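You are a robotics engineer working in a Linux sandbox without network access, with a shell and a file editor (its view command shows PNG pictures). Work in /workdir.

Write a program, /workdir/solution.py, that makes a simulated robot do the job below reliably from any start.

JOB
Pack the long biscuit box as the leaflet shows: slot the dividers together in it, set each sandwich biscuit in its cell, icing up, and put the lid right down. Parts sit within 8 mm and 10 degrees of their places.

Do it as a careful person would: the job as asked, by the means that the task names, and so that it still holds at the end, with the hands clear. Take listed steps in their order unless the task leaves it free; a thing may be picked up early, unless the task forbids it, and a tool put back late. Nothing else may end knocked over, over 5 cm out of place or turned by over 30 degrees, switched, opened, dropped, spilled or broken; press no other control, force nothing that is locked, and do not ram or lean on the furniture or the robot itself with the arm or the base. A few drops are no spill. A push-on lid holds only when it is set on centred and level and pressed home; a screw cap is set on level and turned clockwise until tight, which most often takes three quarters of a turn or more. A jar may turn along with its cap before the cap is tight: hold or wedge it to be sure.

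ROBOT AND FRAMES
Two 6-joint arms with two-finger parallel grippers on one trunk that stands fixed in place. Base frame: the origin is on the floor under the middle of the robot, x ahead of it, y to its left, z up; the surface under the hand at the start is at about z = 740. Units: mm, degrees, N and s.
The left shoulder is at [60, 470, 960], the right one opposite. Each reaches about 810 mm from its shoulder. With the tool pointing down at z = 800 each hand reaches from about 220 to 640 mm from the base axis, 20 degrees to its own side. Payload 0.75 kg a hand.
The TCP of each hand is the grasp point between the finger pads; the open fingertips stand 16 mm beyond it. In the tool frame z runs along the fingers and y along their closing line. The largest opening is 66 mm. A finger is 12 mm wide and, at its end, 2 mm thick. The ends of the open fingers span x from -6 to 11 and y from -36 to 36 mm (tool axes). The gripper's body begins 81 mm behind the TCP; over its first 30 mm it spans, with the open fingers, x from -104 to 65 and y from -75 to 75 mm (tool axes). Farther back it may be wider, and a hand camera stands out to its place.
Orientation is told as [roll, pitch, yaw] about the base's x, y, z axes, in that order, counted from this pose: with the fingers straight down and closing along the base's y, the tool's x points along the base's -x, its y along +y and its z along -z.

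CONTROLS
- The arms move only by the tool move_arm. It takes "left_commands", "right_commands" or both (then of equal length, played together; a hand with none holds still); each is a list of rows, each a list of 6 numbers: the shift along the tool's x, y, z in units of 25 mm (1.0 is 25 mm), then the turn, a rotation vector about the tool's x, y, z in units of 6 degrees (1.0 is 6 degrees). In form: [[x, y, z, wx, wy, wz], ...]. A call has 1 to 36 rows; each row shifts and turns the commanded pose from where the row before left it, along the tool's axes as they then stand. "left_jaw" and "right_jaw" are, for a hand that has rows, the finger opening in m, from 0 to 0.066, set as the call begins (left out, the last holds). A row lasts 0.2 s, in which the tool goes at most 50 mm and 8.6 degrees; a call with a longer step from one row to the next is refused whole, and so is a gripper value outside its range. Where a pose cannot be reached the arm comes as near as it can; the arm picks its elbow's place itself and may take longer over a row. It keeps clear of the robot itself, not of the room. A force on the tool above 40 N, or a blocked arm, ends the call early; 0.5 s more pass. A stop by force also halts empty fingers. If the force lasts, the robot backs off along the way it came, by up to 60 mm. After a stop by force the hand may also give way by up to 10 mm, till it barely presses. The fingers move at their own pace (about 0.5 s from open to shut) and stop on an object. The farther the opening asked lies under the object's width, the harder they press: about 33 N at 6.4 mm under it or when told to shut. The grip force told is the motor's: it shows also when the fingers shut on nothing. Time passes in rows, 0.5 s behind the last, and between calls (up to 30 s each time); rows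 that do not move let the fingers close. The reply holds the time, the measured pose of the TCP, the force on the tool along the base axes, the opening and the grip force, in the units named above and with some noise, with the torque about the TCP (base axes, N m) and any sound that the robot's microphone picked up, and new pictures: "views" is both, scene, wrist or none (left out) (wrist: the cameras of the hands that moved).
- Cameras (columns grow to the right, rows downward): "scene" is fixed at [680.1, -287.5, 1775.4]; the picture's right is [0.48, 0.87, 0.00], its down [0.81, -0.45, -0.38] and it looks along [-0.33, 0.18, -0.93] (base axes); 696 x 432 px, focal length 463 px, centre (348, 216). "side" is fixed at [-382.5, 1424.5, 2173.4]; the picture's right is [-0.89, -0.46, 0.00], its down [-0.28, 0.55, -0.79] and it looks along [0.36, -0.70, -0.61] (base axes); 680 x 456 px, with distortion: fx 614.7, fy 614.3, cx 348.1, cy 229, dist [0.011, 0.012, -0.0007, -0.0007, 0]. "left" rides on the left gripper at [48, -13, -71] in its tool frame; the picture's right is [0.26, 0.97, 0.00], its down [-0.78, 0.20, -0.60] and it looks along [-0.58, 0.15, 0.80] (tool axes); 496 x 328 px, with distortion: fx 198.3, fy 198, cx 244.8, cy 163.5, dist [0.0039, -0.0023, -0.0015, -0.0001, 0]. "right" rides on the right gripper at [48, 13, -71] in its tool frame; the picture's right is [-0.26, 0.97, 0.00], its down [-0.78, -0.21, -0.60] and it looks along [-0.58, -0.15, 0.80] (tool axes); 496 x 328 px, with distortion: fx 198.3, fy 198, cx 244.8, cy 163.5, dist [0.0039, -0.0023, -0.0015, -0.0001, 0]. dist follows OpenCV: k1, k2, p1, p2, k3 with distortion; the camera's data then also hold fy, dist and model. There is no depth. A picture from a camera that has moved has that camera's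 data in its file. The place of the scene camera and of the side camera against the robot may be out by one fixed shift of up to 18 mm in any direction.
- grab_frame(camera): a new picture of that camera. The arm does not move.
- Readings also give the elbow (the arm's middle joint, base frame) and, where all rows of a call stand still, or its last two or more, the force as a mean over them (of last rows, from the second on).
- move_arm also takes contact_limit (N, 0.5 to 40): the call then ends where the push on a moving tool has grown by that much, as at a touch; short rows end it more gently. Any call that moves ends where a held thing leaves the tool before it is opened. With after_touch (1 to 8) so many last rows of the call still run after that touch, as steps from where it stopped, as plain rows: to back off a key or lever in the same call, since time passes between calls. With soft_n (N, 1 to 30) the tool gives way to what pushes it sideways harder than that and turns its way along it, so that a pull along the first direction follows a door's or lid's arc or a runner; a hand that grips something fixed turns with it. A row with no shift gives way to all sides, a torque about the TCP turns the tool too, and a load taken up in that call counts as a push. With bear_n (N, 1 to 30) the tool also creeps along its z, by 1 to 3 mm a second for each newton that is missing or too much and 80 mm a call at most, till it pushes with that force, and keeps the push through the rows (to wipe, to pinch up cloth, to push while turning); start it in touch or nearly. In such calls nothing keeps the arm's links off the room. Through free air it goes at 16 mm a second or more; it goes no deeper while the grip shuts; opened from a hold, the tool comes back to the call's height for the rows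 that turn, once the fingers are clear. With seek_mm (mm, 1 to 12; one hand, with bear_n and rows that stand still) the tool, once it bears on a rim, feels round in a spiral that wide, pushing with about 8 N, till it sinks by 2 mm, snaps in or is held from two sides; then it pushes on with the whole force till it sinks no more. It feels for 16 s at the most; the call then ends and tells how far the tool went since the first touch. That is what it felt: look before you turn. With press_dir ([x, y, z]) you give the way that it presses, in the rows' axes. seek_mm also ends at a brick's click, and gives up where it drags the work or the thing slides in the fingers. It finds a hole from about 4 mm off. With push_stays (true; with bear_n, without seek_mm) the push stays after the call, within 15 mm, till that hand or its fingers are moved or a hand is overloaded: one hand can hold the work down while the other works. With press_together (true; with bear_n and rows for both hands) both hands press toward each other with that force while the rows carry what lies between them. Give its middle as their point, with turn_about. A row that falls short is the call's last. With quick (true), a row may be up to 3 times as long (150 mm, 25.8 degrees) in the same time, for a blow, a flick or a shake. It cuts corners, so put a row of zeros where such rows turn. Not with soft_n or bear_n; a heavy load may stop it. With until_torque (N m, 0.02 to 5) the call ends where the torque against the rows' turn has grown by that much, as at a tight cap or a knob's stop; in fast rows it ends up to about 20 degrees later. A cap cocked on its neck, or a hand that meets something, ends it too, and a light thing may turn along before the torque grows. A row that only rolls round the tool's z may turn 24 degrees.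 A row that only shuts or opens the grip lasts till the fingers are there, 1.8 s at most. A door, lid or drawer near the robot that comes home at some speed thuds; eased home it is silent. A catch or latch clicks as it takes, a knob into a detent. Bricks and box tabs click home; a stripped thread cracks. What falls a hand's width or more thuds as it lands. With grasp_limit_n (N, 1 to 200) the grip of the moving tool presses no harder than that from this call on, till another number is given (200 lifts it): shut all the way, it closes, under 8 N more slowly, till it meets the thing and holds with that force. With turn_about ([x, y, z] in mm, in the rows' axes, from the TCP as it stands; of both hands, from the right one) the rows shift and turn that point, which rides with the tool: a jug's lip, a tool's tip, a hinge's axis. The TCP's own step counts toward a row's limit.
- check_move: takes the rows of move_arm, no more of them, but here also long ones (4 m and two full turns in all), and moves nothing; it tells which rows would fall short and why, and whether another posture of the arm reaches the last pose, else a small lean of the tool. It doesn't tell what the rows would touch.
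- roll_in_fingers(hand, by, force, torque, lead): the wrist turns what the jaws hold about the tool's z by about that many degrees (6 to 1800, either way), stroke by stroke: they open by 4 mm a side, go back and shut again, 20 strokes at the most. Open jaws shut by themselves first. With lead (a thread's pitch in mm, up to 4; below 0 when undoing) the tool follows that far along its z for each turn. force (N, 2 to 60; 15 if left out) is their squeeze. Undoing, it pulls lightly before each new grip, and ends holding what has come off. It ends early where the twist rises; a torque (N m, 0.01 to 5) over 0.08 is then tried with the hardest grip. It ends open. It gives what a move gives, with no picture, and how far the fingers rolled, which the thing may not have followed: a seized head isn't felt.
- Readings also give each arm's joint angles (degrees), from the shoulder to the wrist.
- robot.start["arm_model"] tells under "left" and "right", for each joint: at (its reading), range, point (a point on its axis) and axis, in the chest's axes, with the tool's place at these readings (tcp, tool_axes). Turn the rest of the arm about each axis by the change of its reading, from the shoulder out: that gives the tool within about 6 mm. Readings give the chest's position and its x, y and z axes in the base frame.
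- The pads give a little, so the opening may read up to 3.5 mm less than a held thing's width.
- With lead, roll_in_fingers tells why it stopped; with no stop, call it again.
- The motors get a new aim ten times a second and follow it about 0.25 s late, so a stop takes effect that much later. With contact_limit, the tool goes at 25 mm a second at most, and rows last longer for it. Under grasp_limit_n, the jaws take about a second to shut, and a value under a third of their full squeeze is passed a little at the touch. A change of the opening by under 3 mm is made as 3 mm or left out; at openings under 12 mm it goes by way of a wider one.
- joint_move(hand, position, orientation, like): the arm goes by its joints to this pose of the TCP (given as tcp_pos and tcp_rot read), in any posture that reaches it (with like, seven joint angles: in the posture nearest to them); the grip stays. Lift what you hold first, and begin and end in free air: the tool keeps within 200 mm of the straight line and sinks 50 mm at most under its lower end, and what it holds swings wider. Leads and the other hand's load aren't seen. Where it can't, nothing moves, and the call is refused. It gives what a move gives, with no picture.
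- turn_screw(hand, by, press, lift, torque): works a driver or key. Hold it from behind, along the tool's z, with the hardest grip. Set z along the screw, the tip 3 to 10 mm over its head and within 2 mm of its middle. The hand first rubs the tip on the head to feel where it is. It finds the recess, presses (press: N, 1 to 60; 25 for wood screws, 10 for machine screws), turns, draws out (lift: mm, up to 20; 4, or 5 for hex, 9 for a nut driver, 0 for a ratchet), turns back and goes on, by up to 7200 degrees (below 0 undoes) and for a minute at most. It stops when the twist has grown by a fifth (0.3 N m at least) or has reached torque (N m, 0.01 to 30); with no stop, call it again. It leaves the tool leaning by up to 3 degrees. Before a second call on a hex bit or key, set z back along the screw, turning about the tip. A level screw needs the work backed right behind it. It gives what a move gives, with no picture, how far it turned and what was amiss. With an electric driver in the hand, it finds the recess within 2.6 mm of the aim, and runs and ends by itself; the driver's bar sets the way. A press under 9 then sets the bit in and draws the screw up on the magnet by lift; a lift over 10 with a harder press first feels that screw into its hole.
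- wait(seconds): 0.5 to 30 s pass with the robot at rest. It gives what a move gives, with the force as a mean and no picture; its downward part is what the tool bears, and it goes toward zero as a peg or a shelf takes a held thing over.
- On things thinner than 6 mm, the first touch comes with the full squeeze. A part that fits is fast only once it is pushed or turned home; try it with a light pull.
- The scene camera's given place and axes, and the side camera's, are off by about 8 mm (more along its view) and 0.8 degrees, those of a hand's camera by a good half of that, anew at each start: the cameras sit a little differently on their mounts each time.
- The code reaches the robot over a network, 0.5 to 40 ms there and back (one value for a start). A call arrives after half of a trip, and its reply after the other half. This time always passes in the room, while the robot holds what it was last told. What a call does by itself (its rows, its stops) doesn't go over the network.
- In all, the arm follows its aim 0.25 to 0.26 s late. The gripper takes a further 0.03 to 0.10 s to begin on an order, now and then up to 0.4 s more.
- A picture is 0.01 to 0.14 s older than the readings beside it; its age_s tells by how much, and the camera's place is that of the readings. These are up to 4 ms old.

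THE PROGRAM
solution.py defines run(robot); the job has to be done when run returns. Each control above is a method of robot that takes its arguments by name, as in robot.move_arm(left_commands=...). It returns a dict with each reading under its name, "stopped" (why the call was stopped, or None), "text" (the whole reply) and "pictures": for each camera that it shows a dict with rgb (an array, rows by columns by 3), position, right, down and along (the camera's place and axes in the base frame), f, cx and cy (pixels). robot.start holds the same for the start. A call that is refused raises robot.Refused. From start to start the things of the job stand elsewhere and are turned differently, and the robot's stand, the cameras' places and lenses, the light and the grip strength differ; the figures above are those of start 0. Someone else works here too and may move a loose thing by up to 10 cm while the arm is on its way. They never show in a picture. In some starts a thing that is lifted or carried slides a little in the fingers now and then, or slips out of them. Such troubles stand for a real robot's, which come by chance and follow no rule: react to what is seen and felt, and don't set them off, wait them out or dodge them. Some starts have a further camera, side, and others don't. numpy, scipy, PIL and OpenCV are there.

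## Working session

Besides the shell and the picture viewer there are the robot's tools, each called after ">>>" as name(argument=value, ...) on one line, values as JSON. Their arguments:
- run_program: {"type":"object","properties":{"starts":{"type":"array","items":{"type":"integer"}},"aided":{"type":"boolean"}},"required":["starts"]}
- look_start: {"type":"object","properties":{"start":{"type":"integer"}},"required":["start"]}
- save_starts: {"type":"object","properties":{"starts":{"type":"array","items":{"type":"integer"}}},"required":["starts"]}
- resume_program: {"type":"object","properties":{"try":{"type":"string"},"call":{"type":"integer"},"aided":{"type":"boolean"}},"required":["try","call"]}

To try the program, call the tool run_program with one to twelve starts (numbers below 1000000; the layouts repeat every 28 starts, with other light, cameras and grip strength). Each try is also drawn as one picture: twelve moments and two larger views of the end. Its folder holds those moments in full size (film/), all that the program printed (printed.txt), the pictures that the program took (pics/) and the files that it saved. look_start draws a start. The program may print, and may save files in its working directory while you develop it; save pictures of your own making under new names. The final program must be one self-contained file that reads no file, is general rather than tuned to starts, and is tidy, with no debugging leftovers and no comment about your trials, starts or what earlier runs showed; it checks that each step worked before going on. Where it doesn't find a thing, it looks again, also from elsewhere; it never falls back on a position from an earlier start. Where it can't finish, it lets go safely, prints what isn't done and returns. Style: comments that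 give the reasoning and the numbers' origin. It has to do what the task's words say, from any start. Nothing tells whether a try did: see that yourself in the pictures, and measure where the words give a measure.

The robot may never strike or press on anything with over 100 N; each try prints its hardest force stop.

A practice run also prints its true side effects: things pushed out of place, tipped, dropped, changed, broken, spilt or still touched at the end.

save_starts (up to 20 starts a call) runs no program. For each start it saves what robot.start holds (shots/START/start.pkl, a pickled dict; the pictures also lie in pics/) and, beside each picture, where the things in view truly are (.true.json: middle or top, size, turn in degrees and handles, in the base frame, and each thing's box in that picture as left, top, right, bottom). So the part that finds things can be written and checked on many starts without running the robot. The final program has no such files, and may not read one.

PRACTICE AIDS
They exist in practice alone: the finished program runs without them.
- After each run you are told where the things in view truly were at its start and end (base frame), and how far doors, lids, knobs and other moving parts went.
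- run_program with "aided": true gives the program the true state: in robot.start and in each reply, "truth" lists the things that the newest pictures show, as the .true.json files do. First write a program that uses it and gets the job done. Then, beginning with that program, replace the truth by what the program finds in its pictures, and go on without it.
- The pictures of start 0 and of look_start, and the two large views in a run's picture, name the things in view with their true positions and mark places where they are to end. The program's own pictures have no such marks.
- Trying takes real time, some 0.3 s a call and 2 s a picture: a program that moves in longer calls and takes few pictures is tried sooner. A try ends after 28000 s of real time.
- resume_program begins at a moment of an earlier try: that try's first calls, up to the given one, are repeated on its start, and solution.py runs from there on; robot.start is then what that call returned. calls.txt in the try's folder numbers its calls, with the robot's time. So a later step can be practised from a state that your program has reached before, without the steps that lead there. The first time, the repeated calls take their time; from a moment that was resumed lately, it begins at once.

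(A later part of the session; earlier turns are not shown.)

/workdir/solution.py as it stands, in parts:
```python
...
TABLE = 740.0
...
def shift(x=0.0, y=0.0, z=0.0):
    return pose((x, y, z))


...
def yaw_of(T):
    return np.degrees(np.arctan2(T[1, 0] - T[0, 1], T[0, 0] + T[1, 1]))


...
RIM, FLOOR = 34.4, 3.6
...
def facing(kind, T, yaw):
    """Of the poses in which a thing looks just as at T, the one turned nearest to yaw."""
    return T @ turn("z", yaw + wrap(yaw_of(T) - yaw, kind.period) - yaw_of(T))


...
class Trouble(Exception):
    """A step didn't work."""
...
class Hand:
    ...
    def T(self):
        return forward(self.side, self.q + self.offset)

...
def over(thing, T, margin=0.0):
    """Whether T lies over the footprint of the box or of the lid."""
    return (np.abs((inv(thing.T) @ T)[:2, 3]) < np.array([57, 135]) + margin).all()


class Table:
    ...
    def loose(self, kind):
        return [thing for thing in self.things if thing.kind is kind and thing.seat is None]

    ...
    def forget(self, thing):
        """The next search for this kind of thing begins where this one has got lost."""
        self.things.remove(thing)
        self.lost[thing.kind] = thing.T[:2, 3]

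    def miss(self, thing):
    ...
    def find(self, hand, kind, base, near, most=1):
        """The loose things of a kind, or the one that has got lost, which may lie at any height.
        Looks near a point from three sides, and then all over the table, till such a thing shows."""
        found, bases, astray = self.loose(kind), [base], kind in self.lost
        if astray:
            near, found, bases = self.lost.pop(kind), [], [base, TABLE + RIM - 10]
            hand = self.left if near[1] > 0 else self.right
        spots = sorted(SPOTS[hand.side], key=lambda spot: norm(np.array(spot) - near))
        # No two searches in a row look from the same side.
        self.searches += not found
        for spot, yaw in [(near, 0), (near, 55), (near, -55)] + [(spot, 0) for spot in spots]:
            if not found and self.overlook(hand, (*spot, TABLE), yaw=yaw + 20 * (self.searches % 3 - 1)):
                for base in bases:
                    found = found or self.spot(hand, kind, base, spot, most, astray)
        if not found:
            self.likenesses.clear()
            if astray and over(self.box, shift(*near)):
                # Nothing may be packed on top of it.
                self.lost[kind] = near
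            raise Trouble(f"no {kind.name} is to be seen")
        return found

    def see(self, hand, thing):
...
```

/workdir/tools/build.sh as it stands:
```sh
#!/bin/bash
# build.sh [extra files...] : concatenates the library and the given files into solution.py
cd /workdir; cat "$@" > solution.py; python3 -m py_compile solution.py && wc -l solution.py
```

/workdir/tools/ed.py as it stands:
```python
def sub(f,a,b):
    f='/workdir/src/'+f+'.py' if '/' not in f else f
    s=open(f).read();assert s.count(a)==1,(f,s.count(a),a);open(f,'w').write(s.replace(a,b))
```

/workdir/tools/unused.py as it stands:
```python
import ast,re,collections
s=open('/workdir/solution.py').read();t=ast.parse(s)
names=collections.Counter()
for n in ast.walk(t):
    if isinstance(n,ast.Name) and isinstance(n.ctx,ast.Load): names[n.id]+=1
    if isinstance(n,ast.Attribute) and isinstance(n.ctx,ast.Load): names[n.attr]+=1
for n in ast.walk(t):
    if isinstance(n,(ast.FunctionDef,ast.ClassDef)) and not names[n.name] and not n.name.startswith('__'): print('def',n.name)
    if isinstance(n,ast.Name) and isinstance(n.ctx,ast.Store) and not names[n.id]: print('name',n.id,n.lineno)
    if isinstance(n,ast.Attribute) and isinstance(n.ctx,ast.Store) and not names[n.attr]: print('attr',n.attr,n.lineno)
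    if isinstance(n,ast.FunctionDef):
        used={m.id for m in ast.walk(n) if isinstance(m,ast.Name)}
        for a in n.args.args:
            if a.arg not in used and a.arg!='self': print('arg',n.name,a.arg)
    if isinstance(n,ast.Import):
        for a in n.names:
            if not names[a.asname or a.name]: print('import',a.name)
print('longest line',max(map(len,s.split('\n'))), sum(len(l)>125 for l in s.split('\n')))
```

```bash
cd /workdir && grep -v "^ *fit\|^ *mv" runs/070_start231/log.txt | grep -B12 -A22 "caught" | cut -c1-125; grep -h "^shut" runs/070_*/log.txt | grep "(1.0" | awk '{print $4}' | sort -n | uniq -c | tr '\n' ' '
```

```text
      -> heart [399.0 66.8 744.0] yaw -5.97 tilt 0.00 0.00 off [-0.93 -0.49 -0.06  1.69  0.45 -1.34]
look 61 right t=523.6 open 65.9 sq 0.0 [401.1 65.7 786.5] yaw 38.57 tilt -0.11 -13.77
      -> heart [399.5 66.7 744.0] yaw -5.92 tilt 0.00 0.00 off [-0.94 -0.5  -0.07  1.65  0.45 -1.34]
shut right 30.2 4.0 (1.0,) 5 [403.0 63.0 753.3] yaw 37.99 tilt -0.25 -13.43
look 62 right t=560.0 open 30.7 sq 3.9 [418.2 -197.3 804.6] yaw 50.39 tilt -0.03 -14.15
      -> box [384.1 -149.0 740.2] yaw 6.88 tilt 0.00 0.00 off [-0.94 -0.39 -0.05  1.79  0.1  -1.31]
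   IN BOX heart [27.1 -47.5 53.5] yaw -1.41 tilt 0.42 -0.10
look 63 right t=562.2 open 30.7 sq 3.4 [419.3 -200.4 800.0] yaw 51.76 tilt -0.49 -14.26
      -> box [384.3 -148.8 740.2] yaw 6.81 tilt 0.00 0.00 off [-0.94 -0.39 -0.06  1.86  0.05 -1.29]
   IN BOX heart [26.6 -51.2 49.0] yaw -0.18 tilt -0.07 -0.08
look 64 right t=569.0 open 30.7 sq 3.8 [418.5 -200.9 770.5] yaw 52.15 tilt -0.28 -14.57
   LOW heart [22.8 -54.1 25.0] yaw 1.48 tilt 2.12 -1.15
TROUBLE the heart has caught on a wall
look 65 right t=583.7 open 65.8 sq 0.1 [404.4 62.8 795.0] yaw 38.06 tilt 0.01 -20.94
      -> heart [401.5 64.5 745.9] yaw -7.65 tilt 0.00 0.00 off [-0.94 -0.54 -0.13  1.79  0.26 -1.27]
shut right 30.9 3.5 (1.0,) 2 [406.1 62.9 758.5] yaw 36.05 tilt -0.00 -21.20
look 66 right t=599.9 open 30.9 sq 3.0 [418.8 -199.0 800.8] yaw 50.83 tilt -0.02 -21.10
      -> box [384.0 -149.4 740.2] yaw 6.98 tilt 0.00 0.00 off [-0.94 -0.39 -0.05  1.69  0.22 -1.33]
   IN BOX heart [25.1 -51.1 47.6] yaw -1.83 tilt -0.04 1.42
look 67 right t=604.9 open 30.9 sq 3.2 [419.8 -200.9 768.5] yaw 52.76 tilt -1.19 -22.09
   LOW heart [25.4 -53.3 15.5] yaw 0.79 tilt 0.19 -0.45
look 68 right t=610.8 open 65.9 sq 0.0 [419.7 -200.2 789.0] yaw 53.52 tilt -1.51 -22.40
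      -> box [384.3 -149.2 740.3] yaw 6.79 tilt 0.00 0.00 off [-0.94 -0.35 -0.05  1.85  0.14 -1.25]
   MEASURED heart [0.1 -0.4 -0.1] yaw 0.88 tilt 0.32 -0.14
   MEASURED short divider [-0.8 0.7 -0.3] yaw 0.26 tilt 0.27 0.10
   MEASURED short divider [-0.1 0.5 -0.2] yaw -0.53 tilt 1.03 0.18
look 69 right t=615.5 open 65.9 sq 0.0 [335.5 139.2 788.4] yaw 83.89 tilt -0.13 -27.33
      -> flower [339.4 141.1 744.1] yaw -6.59 tilt 0.00 0.00 off [-0.93 -0.37 -0.05  1.79  0.13 -1.34]
shut right 30.9 3.5 (1.0,) 6 [339.6 142.5 753.3] yaw 83.47 tilt 0.07 -27.67
look 70 right t=651.0 open 31.0 sq 3.1 [422.9 -244.6 804.2] yaw 96.68 tilt -0.17 -27.99
      -> box [383.6 -148.2 740.3] yaw 6.85 tilt 0.00 0.00 off [-0.95 -0.26 -0.05  1.98 -0.05 -1.64]
   IN BOX flower [29.3 -100.8 52.4] yaw -0.55 tilt -1.80 -0.46
look 71 right t=656.1 open 31.0 sq 4.0 [421.5 -247.1 769.7] yaw 96.89 tilt -0.10 -29.79
   LOW flower [26.0 -102.9 19.0] yaw 0.31 tilt -0.40 0.10
look 72 right t=661.9 open 65.9 sq 0.0 [422.2 -247.0 787.1] yaw 96.84 tilt -0.41 -29.74
      1 1.2       1 1.3       1 1.5       1 1.7       5 1.8       1 1.9       4 2.0       3 2.1       2 2.2       1 2.3       4 2.4      13 2.5       5 2.6       8 2.7      12 2.8      14 2.9       8 3.0      10 3.1       7 3.2      12 3.3       6 3.4      13 3.5      12 3.6       8 3.7       5 3.8       4 3.9       5 4.0       1 4.1       1 4.3       1 4.4       1 4.5 
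```

```bash
cd /workdir && for r in runs/0[3-7]*_start*; do [ -f $r/printed.txt ] && grep -H "slipped" $r/printed.txt | sed 's/runs\///; s/\/printed.txt:Trouble: the//; s/has slipped.*//' | uniq -c | tr '\n' ' ' | grep . | tr '\n' ' ' && grep -q slipped $r/printed.txt && tail -1 $r/printed.txt | cut -c1-40; done; echo; cat runs/06[689]*/printed.txt runs/070*/printed.txt | sed 's/\[.*//' | cut -c1-70 | sort | uniq -c | sort -rn
```

```text
      1 030_start94 heart   Not done. Still to be packed: heart, flo
      1 042_start116 long divider   The box is packed and its lid is down.
      1 042_start127 flower   Not done. Still to be packed: flower, fl
      1 055_start118 round biscuit   The box is packed and its lid is down.
      1 059_start136 flower   The box is packed and its lid is down.
      1 063_start204 flower   The box is packed and its lid is down.
      1 063_start205 flower   The box is packed and its lid is down.
      1 066_start211 flower   The box is packed and its lid is down.
      1 066_start92 flower   Not done. Still to be packed: flower, he
      1 068_start214 flower   The box is packed and its lid is down.
      1 068_start219 heart   Not done. Still to be packed: heart, lid
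      1 068_start221 flower   Not done. Still to be packed: flower, fl
      2 070_start228 long divider   The box is packed and its lid is down.

     33 The box is packed and its lid is down.
      7 Trouble: there is no room on the table to hand a biscuit over.
      6 Trouble: the box isn't to be seen.
      5 Trouble: the right arm can't reach 
      5 Trouble: the left arm can't reach 
      5 Trouble: the heart isn't where it was.
      5 Trouble: no flower is to be seen.
      4 Trouble: the flower isn't where it was.
      4 Trouble: the flower has slipped out of the fingers.
      4 Trouble: no heart is to be seen.
      2 Trouble: the long divider has slipped out of the fingers.
      2 Trouble: the long divider has been moved.
      2 Trouble: the lid has been moved.
      2 Trouble: the lid doesn't show in the fingers.
      2 Trouble: the flower doesn't show in the fingers.
      2 Not done. Still to be packed: heart, lid.
      1 Trouble: the short divider doesn't go into its slot.
      1 Trouble: the round biscuit isn't where it was.
      1 Trouble: the heart has slipped out of the fingers.
      1 Trouble: the heart has caught on a wall.
      1 Trouble: the flower has caught on a wall.
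      1 Trouble: no short divider is to be seen.
      1 Not done. Still to be packed: long divider, short divider, short divid
      1 Not done. Still to be packed: flower, heart, round biscuit, flower, he
      1 Not done. Still to be packed: flower, flower, heart, round biscuit, fl
```

```bash
cd /workdir && grep -n "lost" src/*.py && python3 - <<'E'
exec(open('/workdir/tools/ed.py').read())
sub('70_table','''        self.lost[thing.kind] = thing.T[:2, 3]
''','''        self.lost[thing.kind] = thing.T
''')
sub('70_table','''        found, bases, astray = self.loose(kind), [base], kind in self.lost
        if astray:
            near, found, bases = self.lost.pop(kind), [], [base, TABLE + RIM - 10]
''','''        found, bases, astray, last = self.loose(kind), [base], kind in self.lost, self.lost.pop(kind, None)
        if astray:
            near, found, bases = last[:2, 3], [], [base, TABLE + RIM - 10]
''')
sub('70_table','''            if astray and over(self.box, shift(*near)):
                # Nothing may be packed on top of it.
                self.lost[kind] = near
            raise Trouble(f"no {kind.name} is to be seen")
        return found
''','''            if astray and over(self.box, last):
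                # Nothing may be packed on top of it.
                self.lost[kind] = last
            raise Trouble(f"no {kind.name} is to be seen")
        for thing in found if astray else []:
            thing.T = facing(kind, thing.T, yaw_of(last))
        return found
''')
E
tools/build.sh src/*.py; awk 'length>120' solution.py | wc -l; python3 tools/unused.py; cp -r src src_v071
```

```text
src/60_control.py:184:        """Fingers that have lost their thing go on shutting."""
src/60_control.py:270:        # Much of the outline may be lost in the hand's shadow or against a like colour.
src/70_table.py:43:        self.things, self.likenesses, self.lost, self.searches = [], [], {}, 0
src/70_table.py:62:        """The next search for this kind of thing begins where this one has got lost."""
src/70_table.py:64:        self.lost[thing.kind] = thing.T[:2, 3]
src/70_table.py:171:        """The loose things of a kind, or the one that has got lost, which may lie at any height.
src/70_table.py:173:        found, bases, astray = self.loose(kind), [base], kind in self.lost
src/70_table.py:175:            near, found, bases = self.lost.pop(kind), [], [base, TABLE + RIM - 10]
src/70_table.py:188:                self.lost[kind] = near
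src/80_job.py:336:    if not table.loose(LID) and LID not in table.lost:
1661 solution.py
0
arg fetch_lid kind
def run
name _ 1271
name _ 1368
name _ 738
name _ 1113
name _ 1168
name _ 1303
name _ 1385
name _ 1387
name _ 1503
name _ 1578
name _ 1578
name _ 1414
name _ 1528
name _ 1575
name _ 1660
name _ 378
name _ 378
name _ 1469
longest line 119 0
```

>>> run_program(starts=[235,236,237,238,239,240,241,242,243,244,245,246])

```text
start 235: the program ran to its end; ended at 1224 s after 728 calls; force stops 0; side effects: none; picture: runs/071_start235/film.png
truly, at the start (base frame, mm): long biscuit box middle [492.0, -148.0, 757.0], turned -87.0 degrees; long divider middle [432.0, -457.0, 759.0], turned -102.0 degrees; short divider middle [575.0, -411.0, 759.0], turned -12.0 degrees; short divider middle [564.0, -459.0, 759.0], turned -12.0 degrees; short divider middle [554.0, -508.0, 759.0], turned -12.0 degrees; short divider middle [544.0, -557.0, 759.0], turned -12.0 degrees; heart sandwich biscuit middle [488.0, 83.0, 754.0], turned -101.0 degrees; flower sandwich biscuit middle [449.0, 226.0, 754.0], turned -101.0 degrees; round sandwich biscuit middle [630.0, 122.0, 754.0], turned -101.0 degrees; heart sandwich biscuit middle [514.0, 213.0, 754.0], turned -101.0 degrees; flower sandwich biscuit middle [552.0, 70.0, 754.0], turned -101.0 degrees; flower sandwich biscuit middle [436.0, 161.0, 754.0], turned -101.0 degrees; heart sandwich biscuit middle [578.0, 200.0, 754.0], turned -101.0 degrees; round sandwich biscuit middle [617.0, 57.0, 754.0], turned -101.0 degrees; flower sandwich biscuit middle [501.0, 148.0, 754.0], turned -101.0 degrees; heart sandwich biscuit middle [423.0, 96.0, 754.0], turned -101.0 degrees
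truly, at the end (base frame, mm): long biscuit box middle [491.0, -141.0, 757.0], turned -87.0 degrees; long divider middle [491.0, -141.0, 757.0], turned -87.0 degrees; short divider middle [495.0, -219.0, 757.0], turned 3.0 degrees; short divider middle [492.0, -168.0, 757.0], turned 3.0 degrees; short divider middle [490.0, -115.0, 757.0], turned 2.0 degrees; short divider middle [487.0, -63.0, 757.0], turned 2.0 degrees; heart sandwich biscuit middle [468.0, -247.0, 754.0], turned -86.0 degrees; flower sandwich biscuit middle [513.0, -90.0, 754.0], turned -85.0 degrees; round sandwich biscuit middle [518.0, -139.0, 754.0], turned -87.0 degrees; heart sandwich biscuit middle [463.0, -89.0, 754.0], turned -86.0 degrees; flower sandwich biscuit middle [461.0, -41.0, 754.0], turned -88.0 degrees; flower sandwich biscuit middle [467.0, -194.0, 754.0], turned -87.0 degrees; heart sandwich biscuit middle [519.0, -191.0, 754.0], turned -88.0 degrees; round sandwich biscuit middle [465.0, -145.0, 754.0], turned -87.0 degrees; flower sandwich biscuit middle [521.0, -243.0, 754.0], turned -87.0 degrees; heart sandwich biscuit middle [508.0, -39.0, 754.0], turned -86.0 degrees
Trouble: the round biscuit isn't where it was.
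The box is packed and its lid is down.

start 236: the program ran to its end; ended at 1078 s after 653 calls; force stops 0; side effects: none; picture: runs/071_start236/film.png
truly, at the start (base frame, mm): long biscuit box middle [381.0, -140.0, 757.0], turned -85.0 degrees; long divider middle [355.0, -490.0, 759.0], turned -75.0 degrees; short divider middle [462.0, -385.0, 759.0], turned 15.0 degrees; short divider middle [474.0, -433.0, 759.0], turned 15.0 degrees; short divider middle [487.0, -481.0, 759.0], turned 15.0 degrees; short divider middle [500.0, -530.0, 759.0], turned 15.0 degrees; heart sandwich biscuit middle [388.0, 78.0, 754.0], turned -96.0 degrees; flower sandwich biscuit middle [337.0, 216.0, 754.0], turned -96.0 degrees; round sandwich biscuit middle [526.0, 129.0, 754.0], turned -96.0 degrees; heart sandwich biscuit middle [402.0, 209.0, 754.0], turned -96.0 degrees; flower sandwich biscuit middle [453.0, 71.0, 754.0], turned -96.0 degrees; flower sandwich biscuit middle [329.0, 151.0, 754.0], turned -96.0 degrees; heart sandwich biscuit middle [468.0, 202.0, 754.0], turned -96.0 degrees; round sandwich biscuit middle [519.0, 63.0, 754.0], turned -96.0 degrees; flower sandwich biscuit middle [395.0, 143.0, 754.0], turned -96.0 degrees; heart sandwich biscuit middle [322.0, 85.0, 754.0], turned -96.0 degrees
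truly, at the end (base frame, mm): long biscuit box middle [385.0, -132.0, 757.0], turned -86.0 degrees; long divider middle [385.0, -132.0, 757.0], turned 95.0 degrees; short divider middle [383.0, -105.0, 757.0], turned 4.0 degrees; short divider middle [392.0, -209.0, 757.0], turned 6.0 degrees; short divider middle [387.0, -158.0, 757.0], turned 3.0 degrees; short divider middle [379.0, -54.0, 757.0], turned 5.0 degrees; heart sandwich biscuit middle [415.0, -182.0, 754.0], turned -86.0 degrees; flower sandwich biscuit middle [417.0, -234.0, 754.0], turned -85.0 degrees; round sandwich biscuit middle [411.0, -131.0, 754.0], turned -86.0 degrees; heart sandwich biscuit middle [366.0, -235.0, 754.0], turned -84.0 degrees; flower sandwich biscuit middle [407.0, -79.0, 754.0], turned -86.0 degrees; flower sandwich biscuit middle [362.0, -186.0, 754.0], turned -85.0 degrees; heart sandwich biscuit middle [352.0, -80.0, 754.0], turned -85.0 degrees; round sandwich biscuit middle [358.0, -134.0, 754.0], turned -85.0 degrees; flower sandwich biscuit middle [350.0, -32.0, 754.0], turned -85.0 degrees; heart sandwich biscuit middle [403.0, -26.0, 754.0], turned -84.0 degrees
The box is packed and its lid is down.

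start 237: the program ran to its end; ended at 1252 s after 759 calls; force stops 0; side effects: none; picture: runs/071_start237/film.png
truly, at the start (base frame, mm): long biscuit box middle [371.0, -177.0, 757.0], turned -80.0 degrees; long divider middle [368.0, -480.0, 759.0], turned -98.0 degrees; short divider middle [507.0, -423.0, 759.0], turned -8.0 degrees; short divider middle [500.0, -473.0, 759.0], turned -8.0 degrees; short divider middle [493.0, -522.0, 759.0], turned -8.0 degrees; short divider middle [487.0, -572.0, 759.0], turned -8.0 degrees; heart sandwich biscuit middle [415.0, 62.0, 754.0], turned -78.0 degrees; flower sandwich biscuit middle [323.0, 177.0, 754.0], turned -78.0 degrees; round sandwich biscuit middle [530.0, 155.0, 754.0], turned -78.0 degrees; heart sandwich biscuit middle [387.0, 191.0, 754.0], turned -78.0 degrees; flower sandwich biscuit middle [480.0, 76.0, 754.0], turned -78.0 degrees; flower sandwich biscuit middle [337.0, 113.0, 754.0], turned -78.0 degrees; heart sandwich biscuit middle [452.0, 205.0, 754.0], turned -78.0 degrees; round sandwich biscuit middle [544.0, 90.0, 754.0], turned -78.0 degrees; flower sandwich biscuit middle [401.0, 127.0, 754.0], turned -78.0 degrees; heart sandwich biscuit middle [351.0, 48.0, 754.0], turned -78.0 degrees
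truly, at the end (base frame, mm): long biscuit box middle [376.0, -170.0, 757.0], turned -79.0 degrees; long divider middle [377.0, -171.0, 757.0], turned -79.0 degrees; short divider middle [392.0, -248.0, 757.0], turned 12.0 degrees; short divider middle [382.0, -197.0, 757.0], turned 11.0 degrees; short divider middle [372.0, -146.0, 757.0], turned 11.0 degrees; short divider middle [362.0, -94.0, 757.0], turned 9.0 degrees; heart sandwich biscuit middle [413.0, -217.0, 754.0], turned -78.0 degrees; flower sandwich biscuit middle [422.0, -266.0, 754.0], turned -79.0 degrees; round sandwich biscuit middle [402.0, -165.0, 754.0], turned -78.0 degrees; heart sandwich biscuit middle [372.0, -278.0, 754.0], turned -79.0 degrees; flower sandwich biscuit middle [359.0, -229.0, 754.0], turned -78.0 degrees; flower sandwich biscuit middle [392.0, -114.0, 754.0], turned -78.0 degrees; heart sandwich biscuit middle [339.0, -126.0, 754.0], turned -79.0 degrees; round sandwich biscuit middle [351.0, -176.0, 754.0], turned -78.0 degrees; flower sandwich biscuit middle [331.0, -74.0, 754.0], turned -79.0 degrees; heart sandwich biscuit middle [381.0, -66.0, 754.0], turned -77.0 degrees
Trouble: the heart isn't where it was.
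The box is packed and its lid is down.

start 238: the program ran to its end; ended at 928 s after 566 calls; force stops 0; side effects: none; picture: runs/071_start238/film.png
truly, at the start (base frame, mm): long biscuit box middle [374.0, 8.0, 757.0], turned -84.0 degrees; long divider middle [343.0, -357.0, 759.0], turned -83.0 degrees; short divider middle [463.0, -267.0, 759.0], turned 7.0 degrees; short divider middle [469.0, -317.0, 759.0], turned 7.0 degrees; short divider middle [475.0, -367.0, 759.0], turned 7.0 degrees; short divider middle [481.0, -416.0, 759.0], turned 7.0 degrees; heart sandwich biscuit middle [375.0, 214.0, 754.0], turned -93.0 degrees; flower sandwich biscuit middle [315.0, 349.0, 754.0], turned -93.0 degrees; round sandwich biscuit middle [510.0, 273.0, 754.0], turned -93.0 degrees; heart sandwich biscuit middle [381.0, 345.0, 754.0], turned -93.0 degrees; flower sandwich biscuit middle [440.0, 210.0, 754.0], turned -93.0 degrees; flower sandwich biscuit middle [312.0, 283.0, 754.0], turned -93.0 degrees; heart sandwich biscuit middle [447.0, 342.0, 754.0], turned -93.0 degrees; round sandwich biscuit middle [506.0, 207.0, 754.0], turned -93.0 degrees; flower sandwich biscuit middle [378.0, 279.0, 754.0], turned -93.0 degrees; heart sandwich biscuit middle [309.0, 217.0, 754.0], turned -93.0 degrees
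truly, at the end (base frame, mm): long biscuit box middle [362.0, -30.0, 757.0], turned -76.0 degrees; long divider middle [362.0, -29.0, 757.0], turned -76.0 degrees; short divider middle [343.0, 47.0, 757.0], turned 13.0 degrees; short divider middle [369.0, -54.0, 757.0], turned 8.0 degrees; short divider middle [356.0, -4.0, 757.0], turned 14.0 degrees; short divider middle [381.0, -105.0, 757.0], turned 14.0 degrees; heart sandwich biscuit middle [325.0, 14.0, 754.0], turned -77.0 degrees; flower sandwich biscuit middle [374.0, 26.0, 754.0], turned -76.0 degrees; round sandwich biscuit middle [388.0, -23.0, 754.0], turned -76.0 degrees; heart sandwich biscuit middle [362.0, 78.0, 754.0], turned -76.0 degrees; flower sandwich biscuit middle [410.0, -119.0, 754.0], turned -76.0 degrees; flower sandwich biscuit middle [311.0, 66.0, 754.0], turned -76.0 degrees; heart sandwich biscuit middle [398.0, -76.0, 754.0], turned -77.0 degrees; round sandwich biscuit middle [336.0, -33.0, 754.0], turned -76.0 degrees; flower sandwich biscuit middle [349.0, -83.0, 754.0], turned -76.0 degrees; heart sandwich biscuit middle [360.0, -135.0, 754.0], turned -76.0 degrees
The box is packed and its lid is down.

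start 239: the program ran to its end; ended at 1093 s after 651 calls; force stops 0; side effects: none; picture: runs/071_start239/film.png
truly, at the start (base frame, mm): long biscuit box middle [360.0, -172.0, 757.0], turned -83.0 degrees; long divider middle [347.0, -476.0, 759.0], turned -87.0 degrees; short divider middle [472.0, -394.0, 759.0], turned 3.0 degrees; short divider middle [475.0, -444.0, 759.0], turned 3.0 degrees; short divider middle [478.0, -494.0, 759.0], turned 3.0 degrees; short divider middle [481.0, -544.0, 759.0], turned 3.0 degrees; heart sandwich biscuit middle [366.0, 69.0, 754.0], turned -95.0 degrees; flower sandwich biscuit middle [311.0, 206.0, 754.0], turned -95.0 degrees; round sandwich biscuit middle [503.0, 124.0, 754.0], turned -95.0 degrees; heart sandwich biscuit middle [377.0, 201.0, 754.0], turned -95.0 degrees; flower sandwich biscuit middle [431.0, 64.0, 754.0], turned -95.0 degrees; flower sandwich biscuit middle [305.0, 140.0, 754.0], turned -95.0 degrees; heart sandwich biscuit middle [442.0, 195.0, 754.0], turned -95.0 degrees; round sandwich biscuit middle [497.0, 58.0, 754.0], turned -95.0 degrees; flower sandwich biscuit middle [371.0, 135.0, 754.0], turned -95.0 degrees; heart sandwich biscuit middle [300.0, 75.0, 754.0], turned -95.0 degrees
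truly, at the end (base frame, mm): long biscuit box middle [362.0, -167.0, 757.0], turned -83.0 degrees; long divider middle [362.0, -167.0, 757.0], turned 97.0 degrees; short divider middle [372.0, -244.0, 757.0], turned 7.0 degrees; short divider middle [366.0, -193.0, 757.0], turned 7.0 degrees; short divider middle [359.0, -141.0, 757.0], turned 7.0 degrees; short divider middle [352.0, -90.0, 757.0], turned 7.0 degrees; heart sandwich biscuit middle [395.0, -217.0, 754.0], turned -81.0 degrees; flower sandwich biscuit middle [340.0, -223.0, 754.0], turned -82.0 degrees; round sandwich biscuit middle [336.0, -169.0, 754.0], turned -82.0 degrees; heart sandwich biscuit middle [348.0, -270.0, 754.0], turned -82.0 degrees; flower sandwich biscuit middle [382.0, -112.0, 754.0], turned -81.0 degrees; flower sandwich biscuit middle [400.0, -265.0, 754.0], turned -82.0 degrees; heart sandwich biscuit middle [328.0, -118.0, 754.0], turned -85.0 degrees; round sandwich biscuit middle [390.0, -165.0, 754.0], turned -84.0 degrees; flower sandwich biscuit middle [323.0, -69.0, 754.0], turned -83.0 degrees; heart sandwich biscuit middle [373.0, -62.0, 754.0], turned -82.0 degrees
Trouble: the fingers have missed the short divider.
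Trouble: the fingers have missed the short divider.
Trouble: the fingers have missed the short divider.
Trouble: the short divider isn't where it was.
Trouble: the fingers have missed the short divider.
The box is packed and its lid is down.

start 240: the program ran to its end; ended at 1116 s after 675 calls; force stops 0; side effects: none; picture: runs/071_start240/film.png
truly, at the start (base frame, mm): long biscuit box middle [429.0, -136.0, 757.0], turned -94.0 degrees; long divider middle [416.0, -474.0, 759.0], turned -83.0 degrees; short divider middle [535.0, -383.0, 759.0], turned 7.0 degrees; short divider middle [542.0, -433.0, 759.0], turned 7.0 degrees; short divider middle [548.0, -482.0, 759.0], turned 7.0 degrees; short divider middle [555.0, -532.0, 759.0], turned 7.0 degrees; heart sandwich biscuit middle [472.0, 80.0, 754.0], turned -79.0 degrees; flower sandwich biscuit middle [383.0, 197.0, 754.0], turned -79.0 degrees; round sandwich biscuit middle [589.0, 169.0, 754.0], turned -79.0 degrees; heart sandwich biscuit middle [447.0, 209.0, 754.0], turned -79.0 degrees; flower sandwich biscuit middle [537.0, 92.0, 754.0], turned -79.0 degrees; flower sandwich biscuit middle [395.0, 132.0, 754.0], turned -79.0 degrees; heart sandwich biscuit middle [512.0, 222.0, 754.0], turned -79.0 degrees; round sandwich biscuit middle [602.0, 104.0, 754.0], turned -79.0 degrees; flower sandwich biscuit middle [460.0, 145.0, 754.0], turned -79.0 degrees; heart sandwich biscuit middle [407.0, 68.0, 754.0], turned -79.0 degrees
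truly, at the end (base frame, mm): long biscuit box middle [434.0, -131.0, 757.0], turned -94.0 degrees; long divider middle [433.0, -131.0, 757.0], turned 86.0 degrees; short divider middle [428.0, -209.0, 757.0], turned -4.0 degrees; short divider middle [432.0, -157.0, 757.0], turned -4.0 degrees; short divider middle [435.0, -105.0, 757.0], turned -4.0 degrees; short divider middle [439.0, -54.0, 757.0], turned -5.0 degrees; heart sandwich biscuit middle [410.0, -78.0, 754.0], turned -95.0 degrees; flower sandwich biscuit middle [452.0, -235.0, 754.0], turned -95.0 degrees; round sandwich biscuit middle [459.0, -133.0, 754.0], turned -93.0 degrees; heart sandwich biscuit middle [399.0, -232.0, 754.0], turned -93.0 degrees; flower sandwich biscuit middle [463.0, -82.0, 754.0], turned -93.0 degrees; flower sandwich biscuit middle [403.0, -181.0, 754.0], turned -93.0 degrees; heart sandwich biscuit middle [455.0, -185.0, 754.0], turned -94.0 degrees; round sandwich biscuit middle [408.0, -129.0, 754.0], turned -94.0 degrees; flower sandwich biscuit middle [414.0, -26.0, 754.0], turned -94.0 degrees; heart sandwich biscuit middle [466.0, -31.0, 754.0], turned -94.0 degrees
Trouble: the right arm can't reach [398. 124. 790.].
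The box is packed and its lid is down.

start 241: the program ran to its end; ended at 912 s after 534 calls; force stops 0; side effects: none; picture: runs/071_start241/film.png
truly, at the start (base frame, mm): long biscuit box middle [430.0, 6.0, 757.0], turned -93.0 degrees; long divider middle [359.0, -345.0, 759.0], turned -105.0 degrees; short divider middle [520.0, -249.0, 759.0], turned -8.0 degrees; short divider middle [513.0, -298.0, 759.0], turned -8.0 degrees; short divider middle [506.0, -348.0, 759.0], turned -8.0 degrees; short divider middle [499.0, -397.0, 759.0], turned -8.0 degrees; heart sandwich biscuit middle [440.0, 224.0, 754.0], turned -97.0 degrees; flower sandwich biscuit middle [389.0, 362.0, 754.0], turned -97.0 degrees; round sandwich biscuit middle [578.0, 274.0, 754.0], turned -97.0 degrees; heart sandwich biscuit middle [455.0, 355.0, 754.0], turned -97.0 degrees; flower sandwich biscuit middle [505.0, 216.0, 754.0], turned -97.0 degrees; flower sandwich biscuit middle [382.0, 297.0, 754.0], turned -97.0 degrees; heart sandwich biscuit middle [520.0, 347.0, 754.0], turned -97.0 degrees; round sandwich biscuit middle [571.0, 208.0, 754.0], turned -97.0 degrees; flower sandwich biscuit middle [447.0, 289.0, 754.0], turned -97.0 degrees; heart sandwich biscuit middle [374.0, 231.0, 754.0], turned -97.0 degrees
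truly, at the end (base frame, mm): long biscuit box middle [398.0, -5.0, 757.0], turned -80.0 degrees; long divider middle [398.0, -5.0, 757.0], turned -80.0 degrees; short divider middle [412.0, -81.0, 757.0], turned 10.0 degrees; short divider middle [385.0, 72.0, 757.0], turned 5.0 degrees; short divider middle [394.0, 21.0, 757.0], turned 10.0 degrees; short divider middle [402.0, -31.0, 757.0], turned 4.0 degrees; heart sandwich biscuit middle [389.0, -109.0, 754.0], turned -79.0 degrees; flower sandwich biscuit middle [413.0, 52.0, 754.0], turned -81.0 degrees; round sandwich biscuit middle [423.0, 1.0, 754.0], turned -80.0 degrees; heart sandwich biscuit middle [407.0, 104.0, 754.0], turned -82.0 degrees; flower sandwich biscuit middle [381.0, -59.0, 754.0], turned -81.0 degrees; flower sandwich biscuit middle [353.0, 91.0, 754.0], turned -81.0 degrees; heart sandwich biscuit middle [429.0, -53.0, 754.0], turned -81.0 degrees; round sandwich biscuit middle [371.0, -8.0, 754.0], turned -79.0 degrees; flower sandwich biscuit middle [437.0, -103.0, 754.0], turned -80.0 degrees; heart sandwich biscuit middle [362.0, 42.0, 754.0], turned -81.0 degrees
Trouble: the flower isn't where it was.
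The box is packed and its lid is down.

start 242: the program ran to its end; ended at 974 s after 581 calls; force stops 0; side effects: none; picture: runs/071_start242/film.png
truly, at the start (base frame, mm): long biscuit box middle [438.0, -24.0, 757.0], turned -91.0 degrees; long divider middle [365.0, -400.0, 759.0], turned -107.0 degrees; short divider middle [541.0, -317.0, 759.0], turned -6.0 degrees; short divider middle [535.0, -367.0, 759.0], turned -6.0 degrees; short divider middle [530.0, -417.0, 759.0], turned -6.0 degrees; short divider middle [524.0, -466.0, 759.0], turned -6.0 degrees; heart sandwich biscuit middle [441.0, 181.0, 754.0], turned -92.0 degrees; flower sandwich biscuit middle [381.0, 315.0, 754.0], turned -92.0 degrees; round sandwich biscuit middle [576.0, 242.0, 754.0], turned -92.0 degrees; heart sandwich biscuit middle [446.0, 313.0, 754.0], turned -92.0 degrees; flower sandwich biscuit middle [507.0, 178.0, 754.0], turned -92.0 degrees; flower sandwich biscuit middle [378.0, 249.0, 754.0], turned -92.0 degrees; heart sandwich biscuit middle [512.0, 310.0, 754.0], turned -92.0 degrees; round sandwich biscuit middle [573.0, 176.0, 754.0], turned -92.0 degrees; flower sandwich biscuit middle [444.0, 247.0, 754.0], turned -92.0 degrees; heart sandwich biscuit middle [375.0, 184.0, 754.0], turned -92.0 degrees
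truly, at the end (base frame, mm): long biscuit box middle [412.0, -26.0, 757.0], turned -82.0 degrees; long divider middle [413.0, -26.0, 757.0], turned -82.0 degrees; short divider middle [424.0, -104.0, 757.0], turned 6.0 degrees; short divider middle [417.0, -52.0, 757.0], turned 8.0 degrees; short divider middle [402.0, 51.0, 757.0], turned 10.0 degrees; short divider middle [409.0, -1.0, 757.0], turned 10.0 degrees; heart sandwich biscuit middle [400.0, -135.0, 754.0], turned -81.0 degrees; flower sandwich biscuit middle [429.0, 29.0, 754.0], turned -82.0 degrees; round sandwich biscuit middle [438.0, -22.0, 754.0], turned -82.0 degrees; heart sandwich biscuit middle [422.0, 82.0, 754.0], turned -83.0 degrees; flower sandwich biscuit middle [395.0, -80.0, 754.0], turned -81.0 degrees; flower sandwich biscuit middle [372.0, 70.0, 754.0], turned -82.0 degrees; heart sandwich biscuit middle [443.0, -80.0, 754.0], turned -85.0 degrees; round sandwich biscuit middle [386.0, -28.0, 754.0], turned -81.0 degrees; flower sandwich biscuit middle [450.0, -126.0, 754.0], turned -82.0 degrees; heart sandwich biscuit middle [379.0, 20.0, 754.0], turned -82.0 degrees
The box is packed and its lid is down.

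start 243: the program ran to its end; ended at 963 s after 561 calls; force stops 0; side effects: none; picture: runs/071_start243/film.png
truly, at the start (base frame, mm): long biscuit box middle [332.0, -125.0, 757.0], turned -90.0 degrees; long divider middle [260.0, -418.0, 759.0], turned 62.0 degrees; short divider middle [425.0, -389.0, 759.0], turned -13.0 degrees; short divider middle [413.0, -438.0, 759.0], turned -13.0 degrees; short divider middle [402.0, -486.0, 759.0], turned -13.0 degrees; short divider middle [390.0, -535.0, 759.0], turned -13.0 degrees; heart sandwich biscuit middle [348.0, 102.0, 754.0], turned -85.0 degrees; flower sandwich biscuit middle [271.0, 227.0, 754.0], turned -85.0 degrees; round sandwich biscuit middle [474.0, 179.0, 754.0], turned -85.0 degrees; heart sandwich biscuit middle [336.0, 233.0, 754.0], turned -85.0 degrees; flower sandwich biscuit middle [414.0, 108.0, 754.0], turned -85.0 degrees; flower sandwich biscuit middle [277.0, 161.0, 754.0], turned -85.0 degrees; heart sandwich biscuit middle [402.0, 239.0, 754.0], turned -85.0 degrees; round sandwich biscuit middle [480.0, 114.0, 754.0], turned -85.0 degrees; flower sandwich biscuit middle [342.0, 167.0, 754.0], turned -85.0 degrees; heart sandwich biscuit middle [283.0, 96.0, 754.0], turned -85.0 degrees
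truly, at the end (base frame, mm): long biscuit box middle [332.0, -118.0, 757.0], turned -89.0 degrees; long divider middle [333.0, -117.0, 757.0], turned -89.0 degrees; short divider middle [334.0, -195.0, 757.0], turned 1.0 degrees; short divider middle [333.0, -143.0, 757.0], turned 1.0 degrees; short divider middle [332.0, -39.0, 757.0], turned -2.0 degrees; short divider middle [333.0, -91.0, 757.0], turned -3.0 degrees; heart sandwich biscuit middle [357.0, -169.0, 754.0], turned -89.0 degrees; flower sandwich biscuit middle [358.0, -219.0, 754.0], turned -89.0 degrees; round sandwich biscuit middle [307.0, -113.0, 754.0], turned -89.0 degrees; heart sandwich biscuit middle [306.0, -222.0, 754.0], turned -90.0 degrees; flower sandwich biscuit middle [355.0, -64.0, 754.0], turned -91.0 degrees; flower sandwich biscuit middle [308.0, -168.0, 754.0], turned -88.0 degrees; heart sandwich biscuit middle [306.0, -65.0, 754.0], turned -91.0 degrees; round sandwich biscuit middle [360.0, -117.0, 754.0], turned -89.0 degrees; flower sandwich biscuit middle [305.0, -16.0, 754.0], turned -90.0 degrees; heart sandwich biscuit middle [355.0, -14.0, 754.0], turned -89.0 degrees
Trouble: the flower isn't where it was.
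The box is packed and its lid is down.

start 244: the program ran to its end; ended at 962 s after 589 calls; force stops 0; side effects: none; picture: runs/071_start244/film.png
truly, at the start (base frame, mm): long biscuit box middle [390.0, -104.0, 757.0], turned -82.0 degrees; long divider middle [357.0, -459.0, 759.0], turned -70.0 degrees; short divider middle [453.0, -344.0, 759.0], turned 20.0 degrees; short divider middle [470.0, -391.0, 759.0], turned 20.0 degrees; short divider middle [487.0, -438.0, 759.0], turned 20.0 degrees; short divider middle [504.0, -485.0, 759.0], turned 20.0 degrees; heart sandwich biscuit middle [388.0, 106.0, 754.0], turned -93.0 degrees; flower sandwich biscuit middle [329.0, 241.0, 754.0], turned -93.0 degrees; round sandwich biscuit middle [523.0, 166.0, 754.0], turned -93.0 degrees; heart sandwich biscuit middle [395.0, 238.0, 754.0], turned -93.0 degrees; flower sandwich biscuit middle [454.0, 103.0, 754.0], turned -93.0 degrees; flower sandwich biscuit middle [326.0, 175.0, 754.0], turned -93.0 degrees; heart sandwich biscuit middle [461.0, 235.0, 754.0], turned -93.0 degrees; round sandwich biscuit middle [520.0, 100.0, 754.0], turned -93.0 degrees; flower sandwich biscuit middle [391.0, 172.0, 754.0], turned -93.0 degrees; heart sandwich biscuit middle [322.0, 109.0, 754.0], turned -93.0 degrees
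truly, at the end (base frame, mm): long biscuit box middle [394.0, -96.0, 757.0], turned -83.0 degrees; long divider middle [395.0, -95.0, 757.0], turned 97.0 degrees; short divider middle [398.0, -121.0, 757.0], turned 6.0 degrees; short divider middle [404.0, -172.0, 757.0], turned 7.0 degrees; short divider middle [392.0, -69.0, 757.0], turned 7.0 degrees; short divider middle [386.0, -18.0, 757.0], turned 8.0 degrees; heart sandwich biscuit middle [424.0, -145.0, 754.0], turned -82.0 degrees; flower sandwich biscuit middle [430.0, -196.0, 754.0], turned -83.0 degrees; round sandwich biscuit middle [422.0, -93.0, 754.0], turned -83.0 degrees; heart sandwich biscuit middle [382.0, -199.0, 754.0], turned -83.0 degrees; flower sandwich biscuit middle [412.0, -41.0, 754.0], turned -83.0 degrees; flower sandwich biscuit middle [354.0, 2.0, 754.0], turned -83.0 degrees; heart sandwich biscuit middle [360.0, -47.0, 754.0], turned -84.0 degrees; round sandwich biscuit middle [370.0, -97.0, 754.0], turned -83.0 degrees; flower sandwich biscuit middle [373.0, -150.0, 754.0], turned -83.0 degrees; heart sandwich biscuit middle [406.0, 10.0, 754.0], turned -82.0 degrees
The box is packed and its lid is down.

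start 245: the program ran to its end; ended at 1001 s after 616 calls; force stops 0; side effects: none; picture: runs/071_start245/film.png
truly, at the start (base frame, mm): long biscuit box middle [440.0, -85.0, 757.0], turned -89.0 degrees; long divider middle [418.0, -381.0, 759.0], turned -91.0 degrees; short divider middle [550.0, -309.0, 759.0], turned -1.0 degrees; short divider middle [549.0, -359.0, 759.0], turned -1.0 degrees; short divider middle [548.0, -409.0, 759.0], turned -1.0 degrees; short divider middle [546.0, -459.0, 759.0], turned -1.0 degrees; heart sandwich biscuit middle [445.0, 165.0, 754.0], turned -81.0 degrees; flower sandwich biscuit middle [359.0, 285.0, 754.0], turned -81.0 degrees; round sandwich biscuit middle [565.0, 250.0, 754.0], turned -81.0 degrees; heart sandwich biscuit middle [425.0, 295.0, 754.0], turned -81.0 degrees; flower sandwich biscuit middle [510.0, 174.0, 754.0], turned -81.0 degrees; flower sandwich biscuit middle [369.0, 220.0, 754.0], turned -81.0 degrees; heart sandwich biscuit middle [490.0, 305.0, 754.0], turned -81.0 degrees; round sandwich biscuit middle [575.0, 184.0, 754.0], turned -81.0 degrees; flower sandwich biscuit middle [435.0, 230.0, 754.0], turned -81.0 degrees; heart sandwich biscuit middle [379.0, 155.0, 754.0], turned -81.0 degrees
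truly, at the end (base frame, mm): long biscuit box middle [446.0, -80.0, 757.0], turned -90.0 degrees; long divider middle [446.0, -79.0, 757.0], turned -89.0 degrees; short divider middle [447.0, -156.0, 757.0], turned 1.0 degrees; short divider middle [446.0, -105.0, 757.0], turned 0.0 degrees; short divider middle [446.0, -53.0, 757.0], turned 3.0 degrees; short divider middle [446.0, -1.0, 757.0], turned 0.0 degrees; heart sandwich biscuit middle [417.0, -27.0, 754.0], turned -92.0 degrees; flower sandwich biscuit middle [470.0, -184.0, 754.0], turned -89.0 degrees; round sandwich biscuit middle [420.0, -78.0, 754.0], turned -89.0 degrees; heart sandwich biscuit middle [469.0, -133.0, 754.0], turned -90.0 degrees; flower sandwich biscuit middle [469.0, -28.0, 754.0], turned -91.0 degrees; flower sandwich biscuit middle [418.0, -132.0, 754.0], turned -89.0 degrees; heart sandwich biscuit middle [468.0, 25.0, 754.0], turned -90.0 degrees; round sandwich biscuit middle [472.0, -78.0, 754.0], turned -89.0 degrees; flower sandwich biscuit middle [416.0, 22.0, 754.0], turned -89.0 degrees; heart sandwich biscuit middle [419.0, -181.0, 754.0], turned -88.0 degrees
Trouble: the flower isn't where it was.
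The box is packed and its lid is down.

start 246: the program ran to its end; ended at 1007 s after 613 calls; force stops 0; side effects: none; picture: runs/071_start246/film.png
truly, at the start (base frame, mm): long biscuit box middle [360.0, -50.0, 757.0], turned -92.0 degrees; long divider middle [368.0, -363.0, 759.0], turned -88.0 degrees; short divider middle [495.0, -283.0, 759.0], turned 2.0 degrees; short divider middle [497.0, -333.0, 759.0], turned 2.0 degrees; short divider middle [499.0, -383.0, 759.0], turned 2.0 degrees; short divider middle [501.0, -433.0, 759.0], turned 2.0 degrees; heart sandwich biscuit middle [398.0, 181.0, 754.0], turned -91.0 degrees; flower sandwich biscuit middle [335.0, 314.0, 754.0], turned -91.0 degrees; round sandwich biscuit middle [531.0, 244.0, 754.0], turned -91.0 degrees; heart sandwich biscuit middle [401.0, 313.0, 754.0], turned -91.0 degrees; flower sandwich biscuit middle [464.0, 179.0, 754.0], turned -91.0 degrees; flower sandwich biscuit middle [333.0, 248.0, 754.0], turned -91.0 degrees; heart sandwich biscuit middle [467.0, 311.0, 754.0], turned -91.0 degrees; round sandwich biscuit middle [530.0, 178.0, 754.0], turned -91.0 degrees; flower sandwich biscuit middle [399.0, 247.0, 754.0], turned -91.0 degrees; heart sandwich biscuit middle [332.0, 182.0, 754.0], turned -91.0 degrees
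truly, at the end (base frame, mm): long biscuit box middle [361.0, -50.0, 757.0], turned -92.0 degrees; long divider middle [362.0, -49.0, 757.0], turned -92.0 degrees; short divider middle [359.0, -126.0, 757.0], turned -2.0 degrees; short divider middle [363.0, -22.0, 757.0], turned -3.0 degrees; short divider middle [361.0, -74.0, 757.0], turned -3.0 degrees; short divider middle [365.0, 29.0, 757.0], turned -6.0 degrees; heart sandwich biscuit middle [336.0, 6.0, 754.0], turned -93.0 degrees; flower sandwich biscuit middle [383.0, -153.0, 754.0], turned -92.0 degrees; round sandwich biscuit middle [389.0, -47.0, 754.0], turned -93.0 degrees; heart sandwich biscuit middle [389.0, 59.0, 754.0], turned -96.0 degrees; flower sandwich biscuit middle [332.0, -95.0, 754.0], turned -93.0 degrees; flower sandwich biscuit middle [389.0, 5.0, 754.0], turned -92.0 degrees; heart sandwich biscuit middle [382.0, -100.0, 754.0], turned -94.0 degrees; round sandwich biscuit middle [335.0, -45.0, 754.0], turned -93.0 degrees; flower sandwich biscuit middle [339.0, 57.0, 754.0], turned -93.0 degrees; heart sandwich biscuit middle [330.0, -150.0, 754.0], turned -92.0 degrees
The box is packed and its lid is down.
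```

```bash
cd /workdir && tools/build.sh src/*.py tools/debug.py; sed -n 1,400p runs/071_start239/calls.txt | cut -c1-110 | grep -n "grasp_limit" | head -14; ls runs/071_start239/pics | head -80 | tr '\n' ' '
```

```text
1747 solution.py
000_left.json 000_left.png 000_right.json 000_right.png 000_scene.json 000_scene.png 000_side.json 000_side.png 005_right.json 005_right.png 007_right.json 007_right.png 010_right.json 010_right.png 012_right.json 012_right.png 017_left.json 017_left.png 019_left.json 019_left.png 022_left.json 022_left.png 024_left.json 024_left.png 028_right.json 028_right.png 032_right.json 032_right.png 044_right.json 044_right.png 046_right.json 046_right.png 050_right.json 050_right.png 053_right.json 053_right.png 060_right.json 060_right.png 063_right.json 063_right.png 066_right.json 066_right.png 079_right.json 079_right.png 086_right.json 086_right.png 100_right.json 100_right.png 104_right.json 104_right.png 117_right.json 117_right.png 123_right.json 123_right.png 133_right.json 133_right.png 136_right.json 136_right.png 149_right.json 149_right.png 153_right.json 153_right.png 163_right.json 163_right.png 166_right.json 166_right.png 168_right.json 168_right.png 171_right.json 171_right.png 184_right.json 184_right.png 198_right.json 198_right.png 211_right.json 211_right.png 213_right.json 213_right.png 215_right.json 215_right.png 
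```

>>> run_program(starts=[239])

```text
start 239: the program ran to its end; ended at 1174 s after 705 calls; force stops 0; side effects: none; picture: runs/072_start239/film.png
truly, at the start (base frame, mm): long biscuit box middle [360.0, -172.0, 757.0], turned -83.0 degrees; long divider middle [347.0, -476.0, 759.0], turned -87.0 degrees; short divider middle [472.0, -394.0, 759.0], turned 3.0 degrees; short divider middle [475.0, -444.0, 759.0], turned 3.0 degrees; short divider middle [478.0, -494.0, 759.0], turned 3.0 degrees; short divider middle [481.0, -544.0, 759.0], turned 3.0 degrees; heart sandwich biscuit middle [366.0, 69.0, 754.0], turned -95.0 degrees; flower sandwich biscuit middle [311.0, 206.0, 754.0], turned -95.0 degrees; round sandwich biscuit middle [503.0, 124.0, 754.0], turned -95.0 degrees; heart sandwich biscuit middle [377.0, 201.0, 754.0], turned -95.0 degrees; flower sandwich biscuit middle [431.0, 64.0, 754.0], turned -95.0 degrees; flower sandwich biscuit middle [305.0, 140.0, 754.0], turned -95.0 degrees; heart sandwich biscuit middle [442.0, 195.0, 754.0], turned -95.0 degrees; round sandwich biscuit middle [497.0, 58.0, 754.0], turned -95.0 degrees; flower sandwich biscuit middle [371.0, 135.0, 754.0], turned -95.0 degrees; heart sandwich biscuit middle [300.0, 75.0, 754.0], turned -95.0 degrees
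truly, at the end (base frame, mm): long biscuit box middle [360.0, -163.0, 757.0], turned -84.0 degrees; long divider middle [359.0, -163.0, 757.0], turned 96.0 degrees; short divider middle [367.0, -240.0, 757.0], turned 6.0 degrees; short divider middle [362.0, -189.0, 757.0], turned 7.0 degrees; short divider middle [356.0, -137.0, 757.0], turned 7.0 degrees; short divider middle [350.0, -85.0, 757.0], turned 5.0 degrees; heart sandwich biscuit middle [344.0, -270.0, 754.0], turned -84.0 degrees; flower sandwich biscuit middle [337.0, -217.0, 754.0], turned -84.0 degrees; round sandwich biscuit middle [333.0, -166.0, 754.0], turned -82.0 degrees; heart sandwich biscuit middle [326.0, -115.0, 754.0], turned -84.0 degrees; flower sandwich biscuit middle [379.0, -111.0, 754.0], turned -84.0 degrees; flower sandwich biscuit middle [398.0, -262.0, 754.0], turned -84.0 degrees; heart sandwich biscuit middle [392.0, -210.0, 754.0], turned -84.0 degrees; round sandwich biscuit middle [386.0, -164.0, 754.0], turned -82.0 degrees; flower sandwich biscuit middle [322.0, -66.0, 754.0], turned -83.0 degrees; heart sandwich biscuit middle [374.0, -55.0, 754.0], turned -83.0 degrees
The box is packed and its lid is down.
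```

```bash
cd /workdir; head -3 runs/071_start239/calls.txt | cut -c1-200; sed -n 70,215p runs/071_start239/calls.txt | cut -c1-130 | grep -v "^$" | awk 'NR<150' | cut -c1-100 | grep -n -i "jaw\|grasp\|joint_move\|views" | head -70
```

```text
1 1.7 s joint_move
2 3.4 s joint_move
3 6.0 s move_arm
11:80 142.8 s joint_move
38:107 188.5 s joint_move
69:138 241.4 s joint_move
81:150 259.7 s joint_move
93:162 275.3 s joint_move
105:174 292.1 s joint_move
112:181 302.2 s joint_move
125:194 322.5 s joint_move
```

```bash
cd /workdir && python3 - <<'E'
import cv2,numpy as np,glob
fs=sorted(glob.glob('runs/071_start239/pics/*_right.png'))
fs=[f for f in fs if 60<=int(f.split('/')[-1][:3])<=260]
print([f.split('/')[-1][:3] for f in fs])
ims=[]
for f in fs[:30]:
    im=cv2.resize(cv2.imread(f)[::-1,::-1],None,fx=.6,fy=.6,interpolation=cv2.INTER_AREA);cv2.putText(im,f.split('/')[-1][:3],(4,16),0,.55,(0,255,255),1);ims.append(im)
while len(ims)%5: ims.append(0*ims[0])
cv2.imwrite('/tmp/m239.png',np.vstack([np.hstack(ims[i:i+5]) for i in range(0,len(ims),5)]))
E
```

```text
['060', '063', '066', '079', '086', '100', '104', '117', '123', '133', '136', '149', '153', '163', '166', '168', '171', '184', '198', '211', '213', '215', '218', '232', '242', '247', '255']
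```

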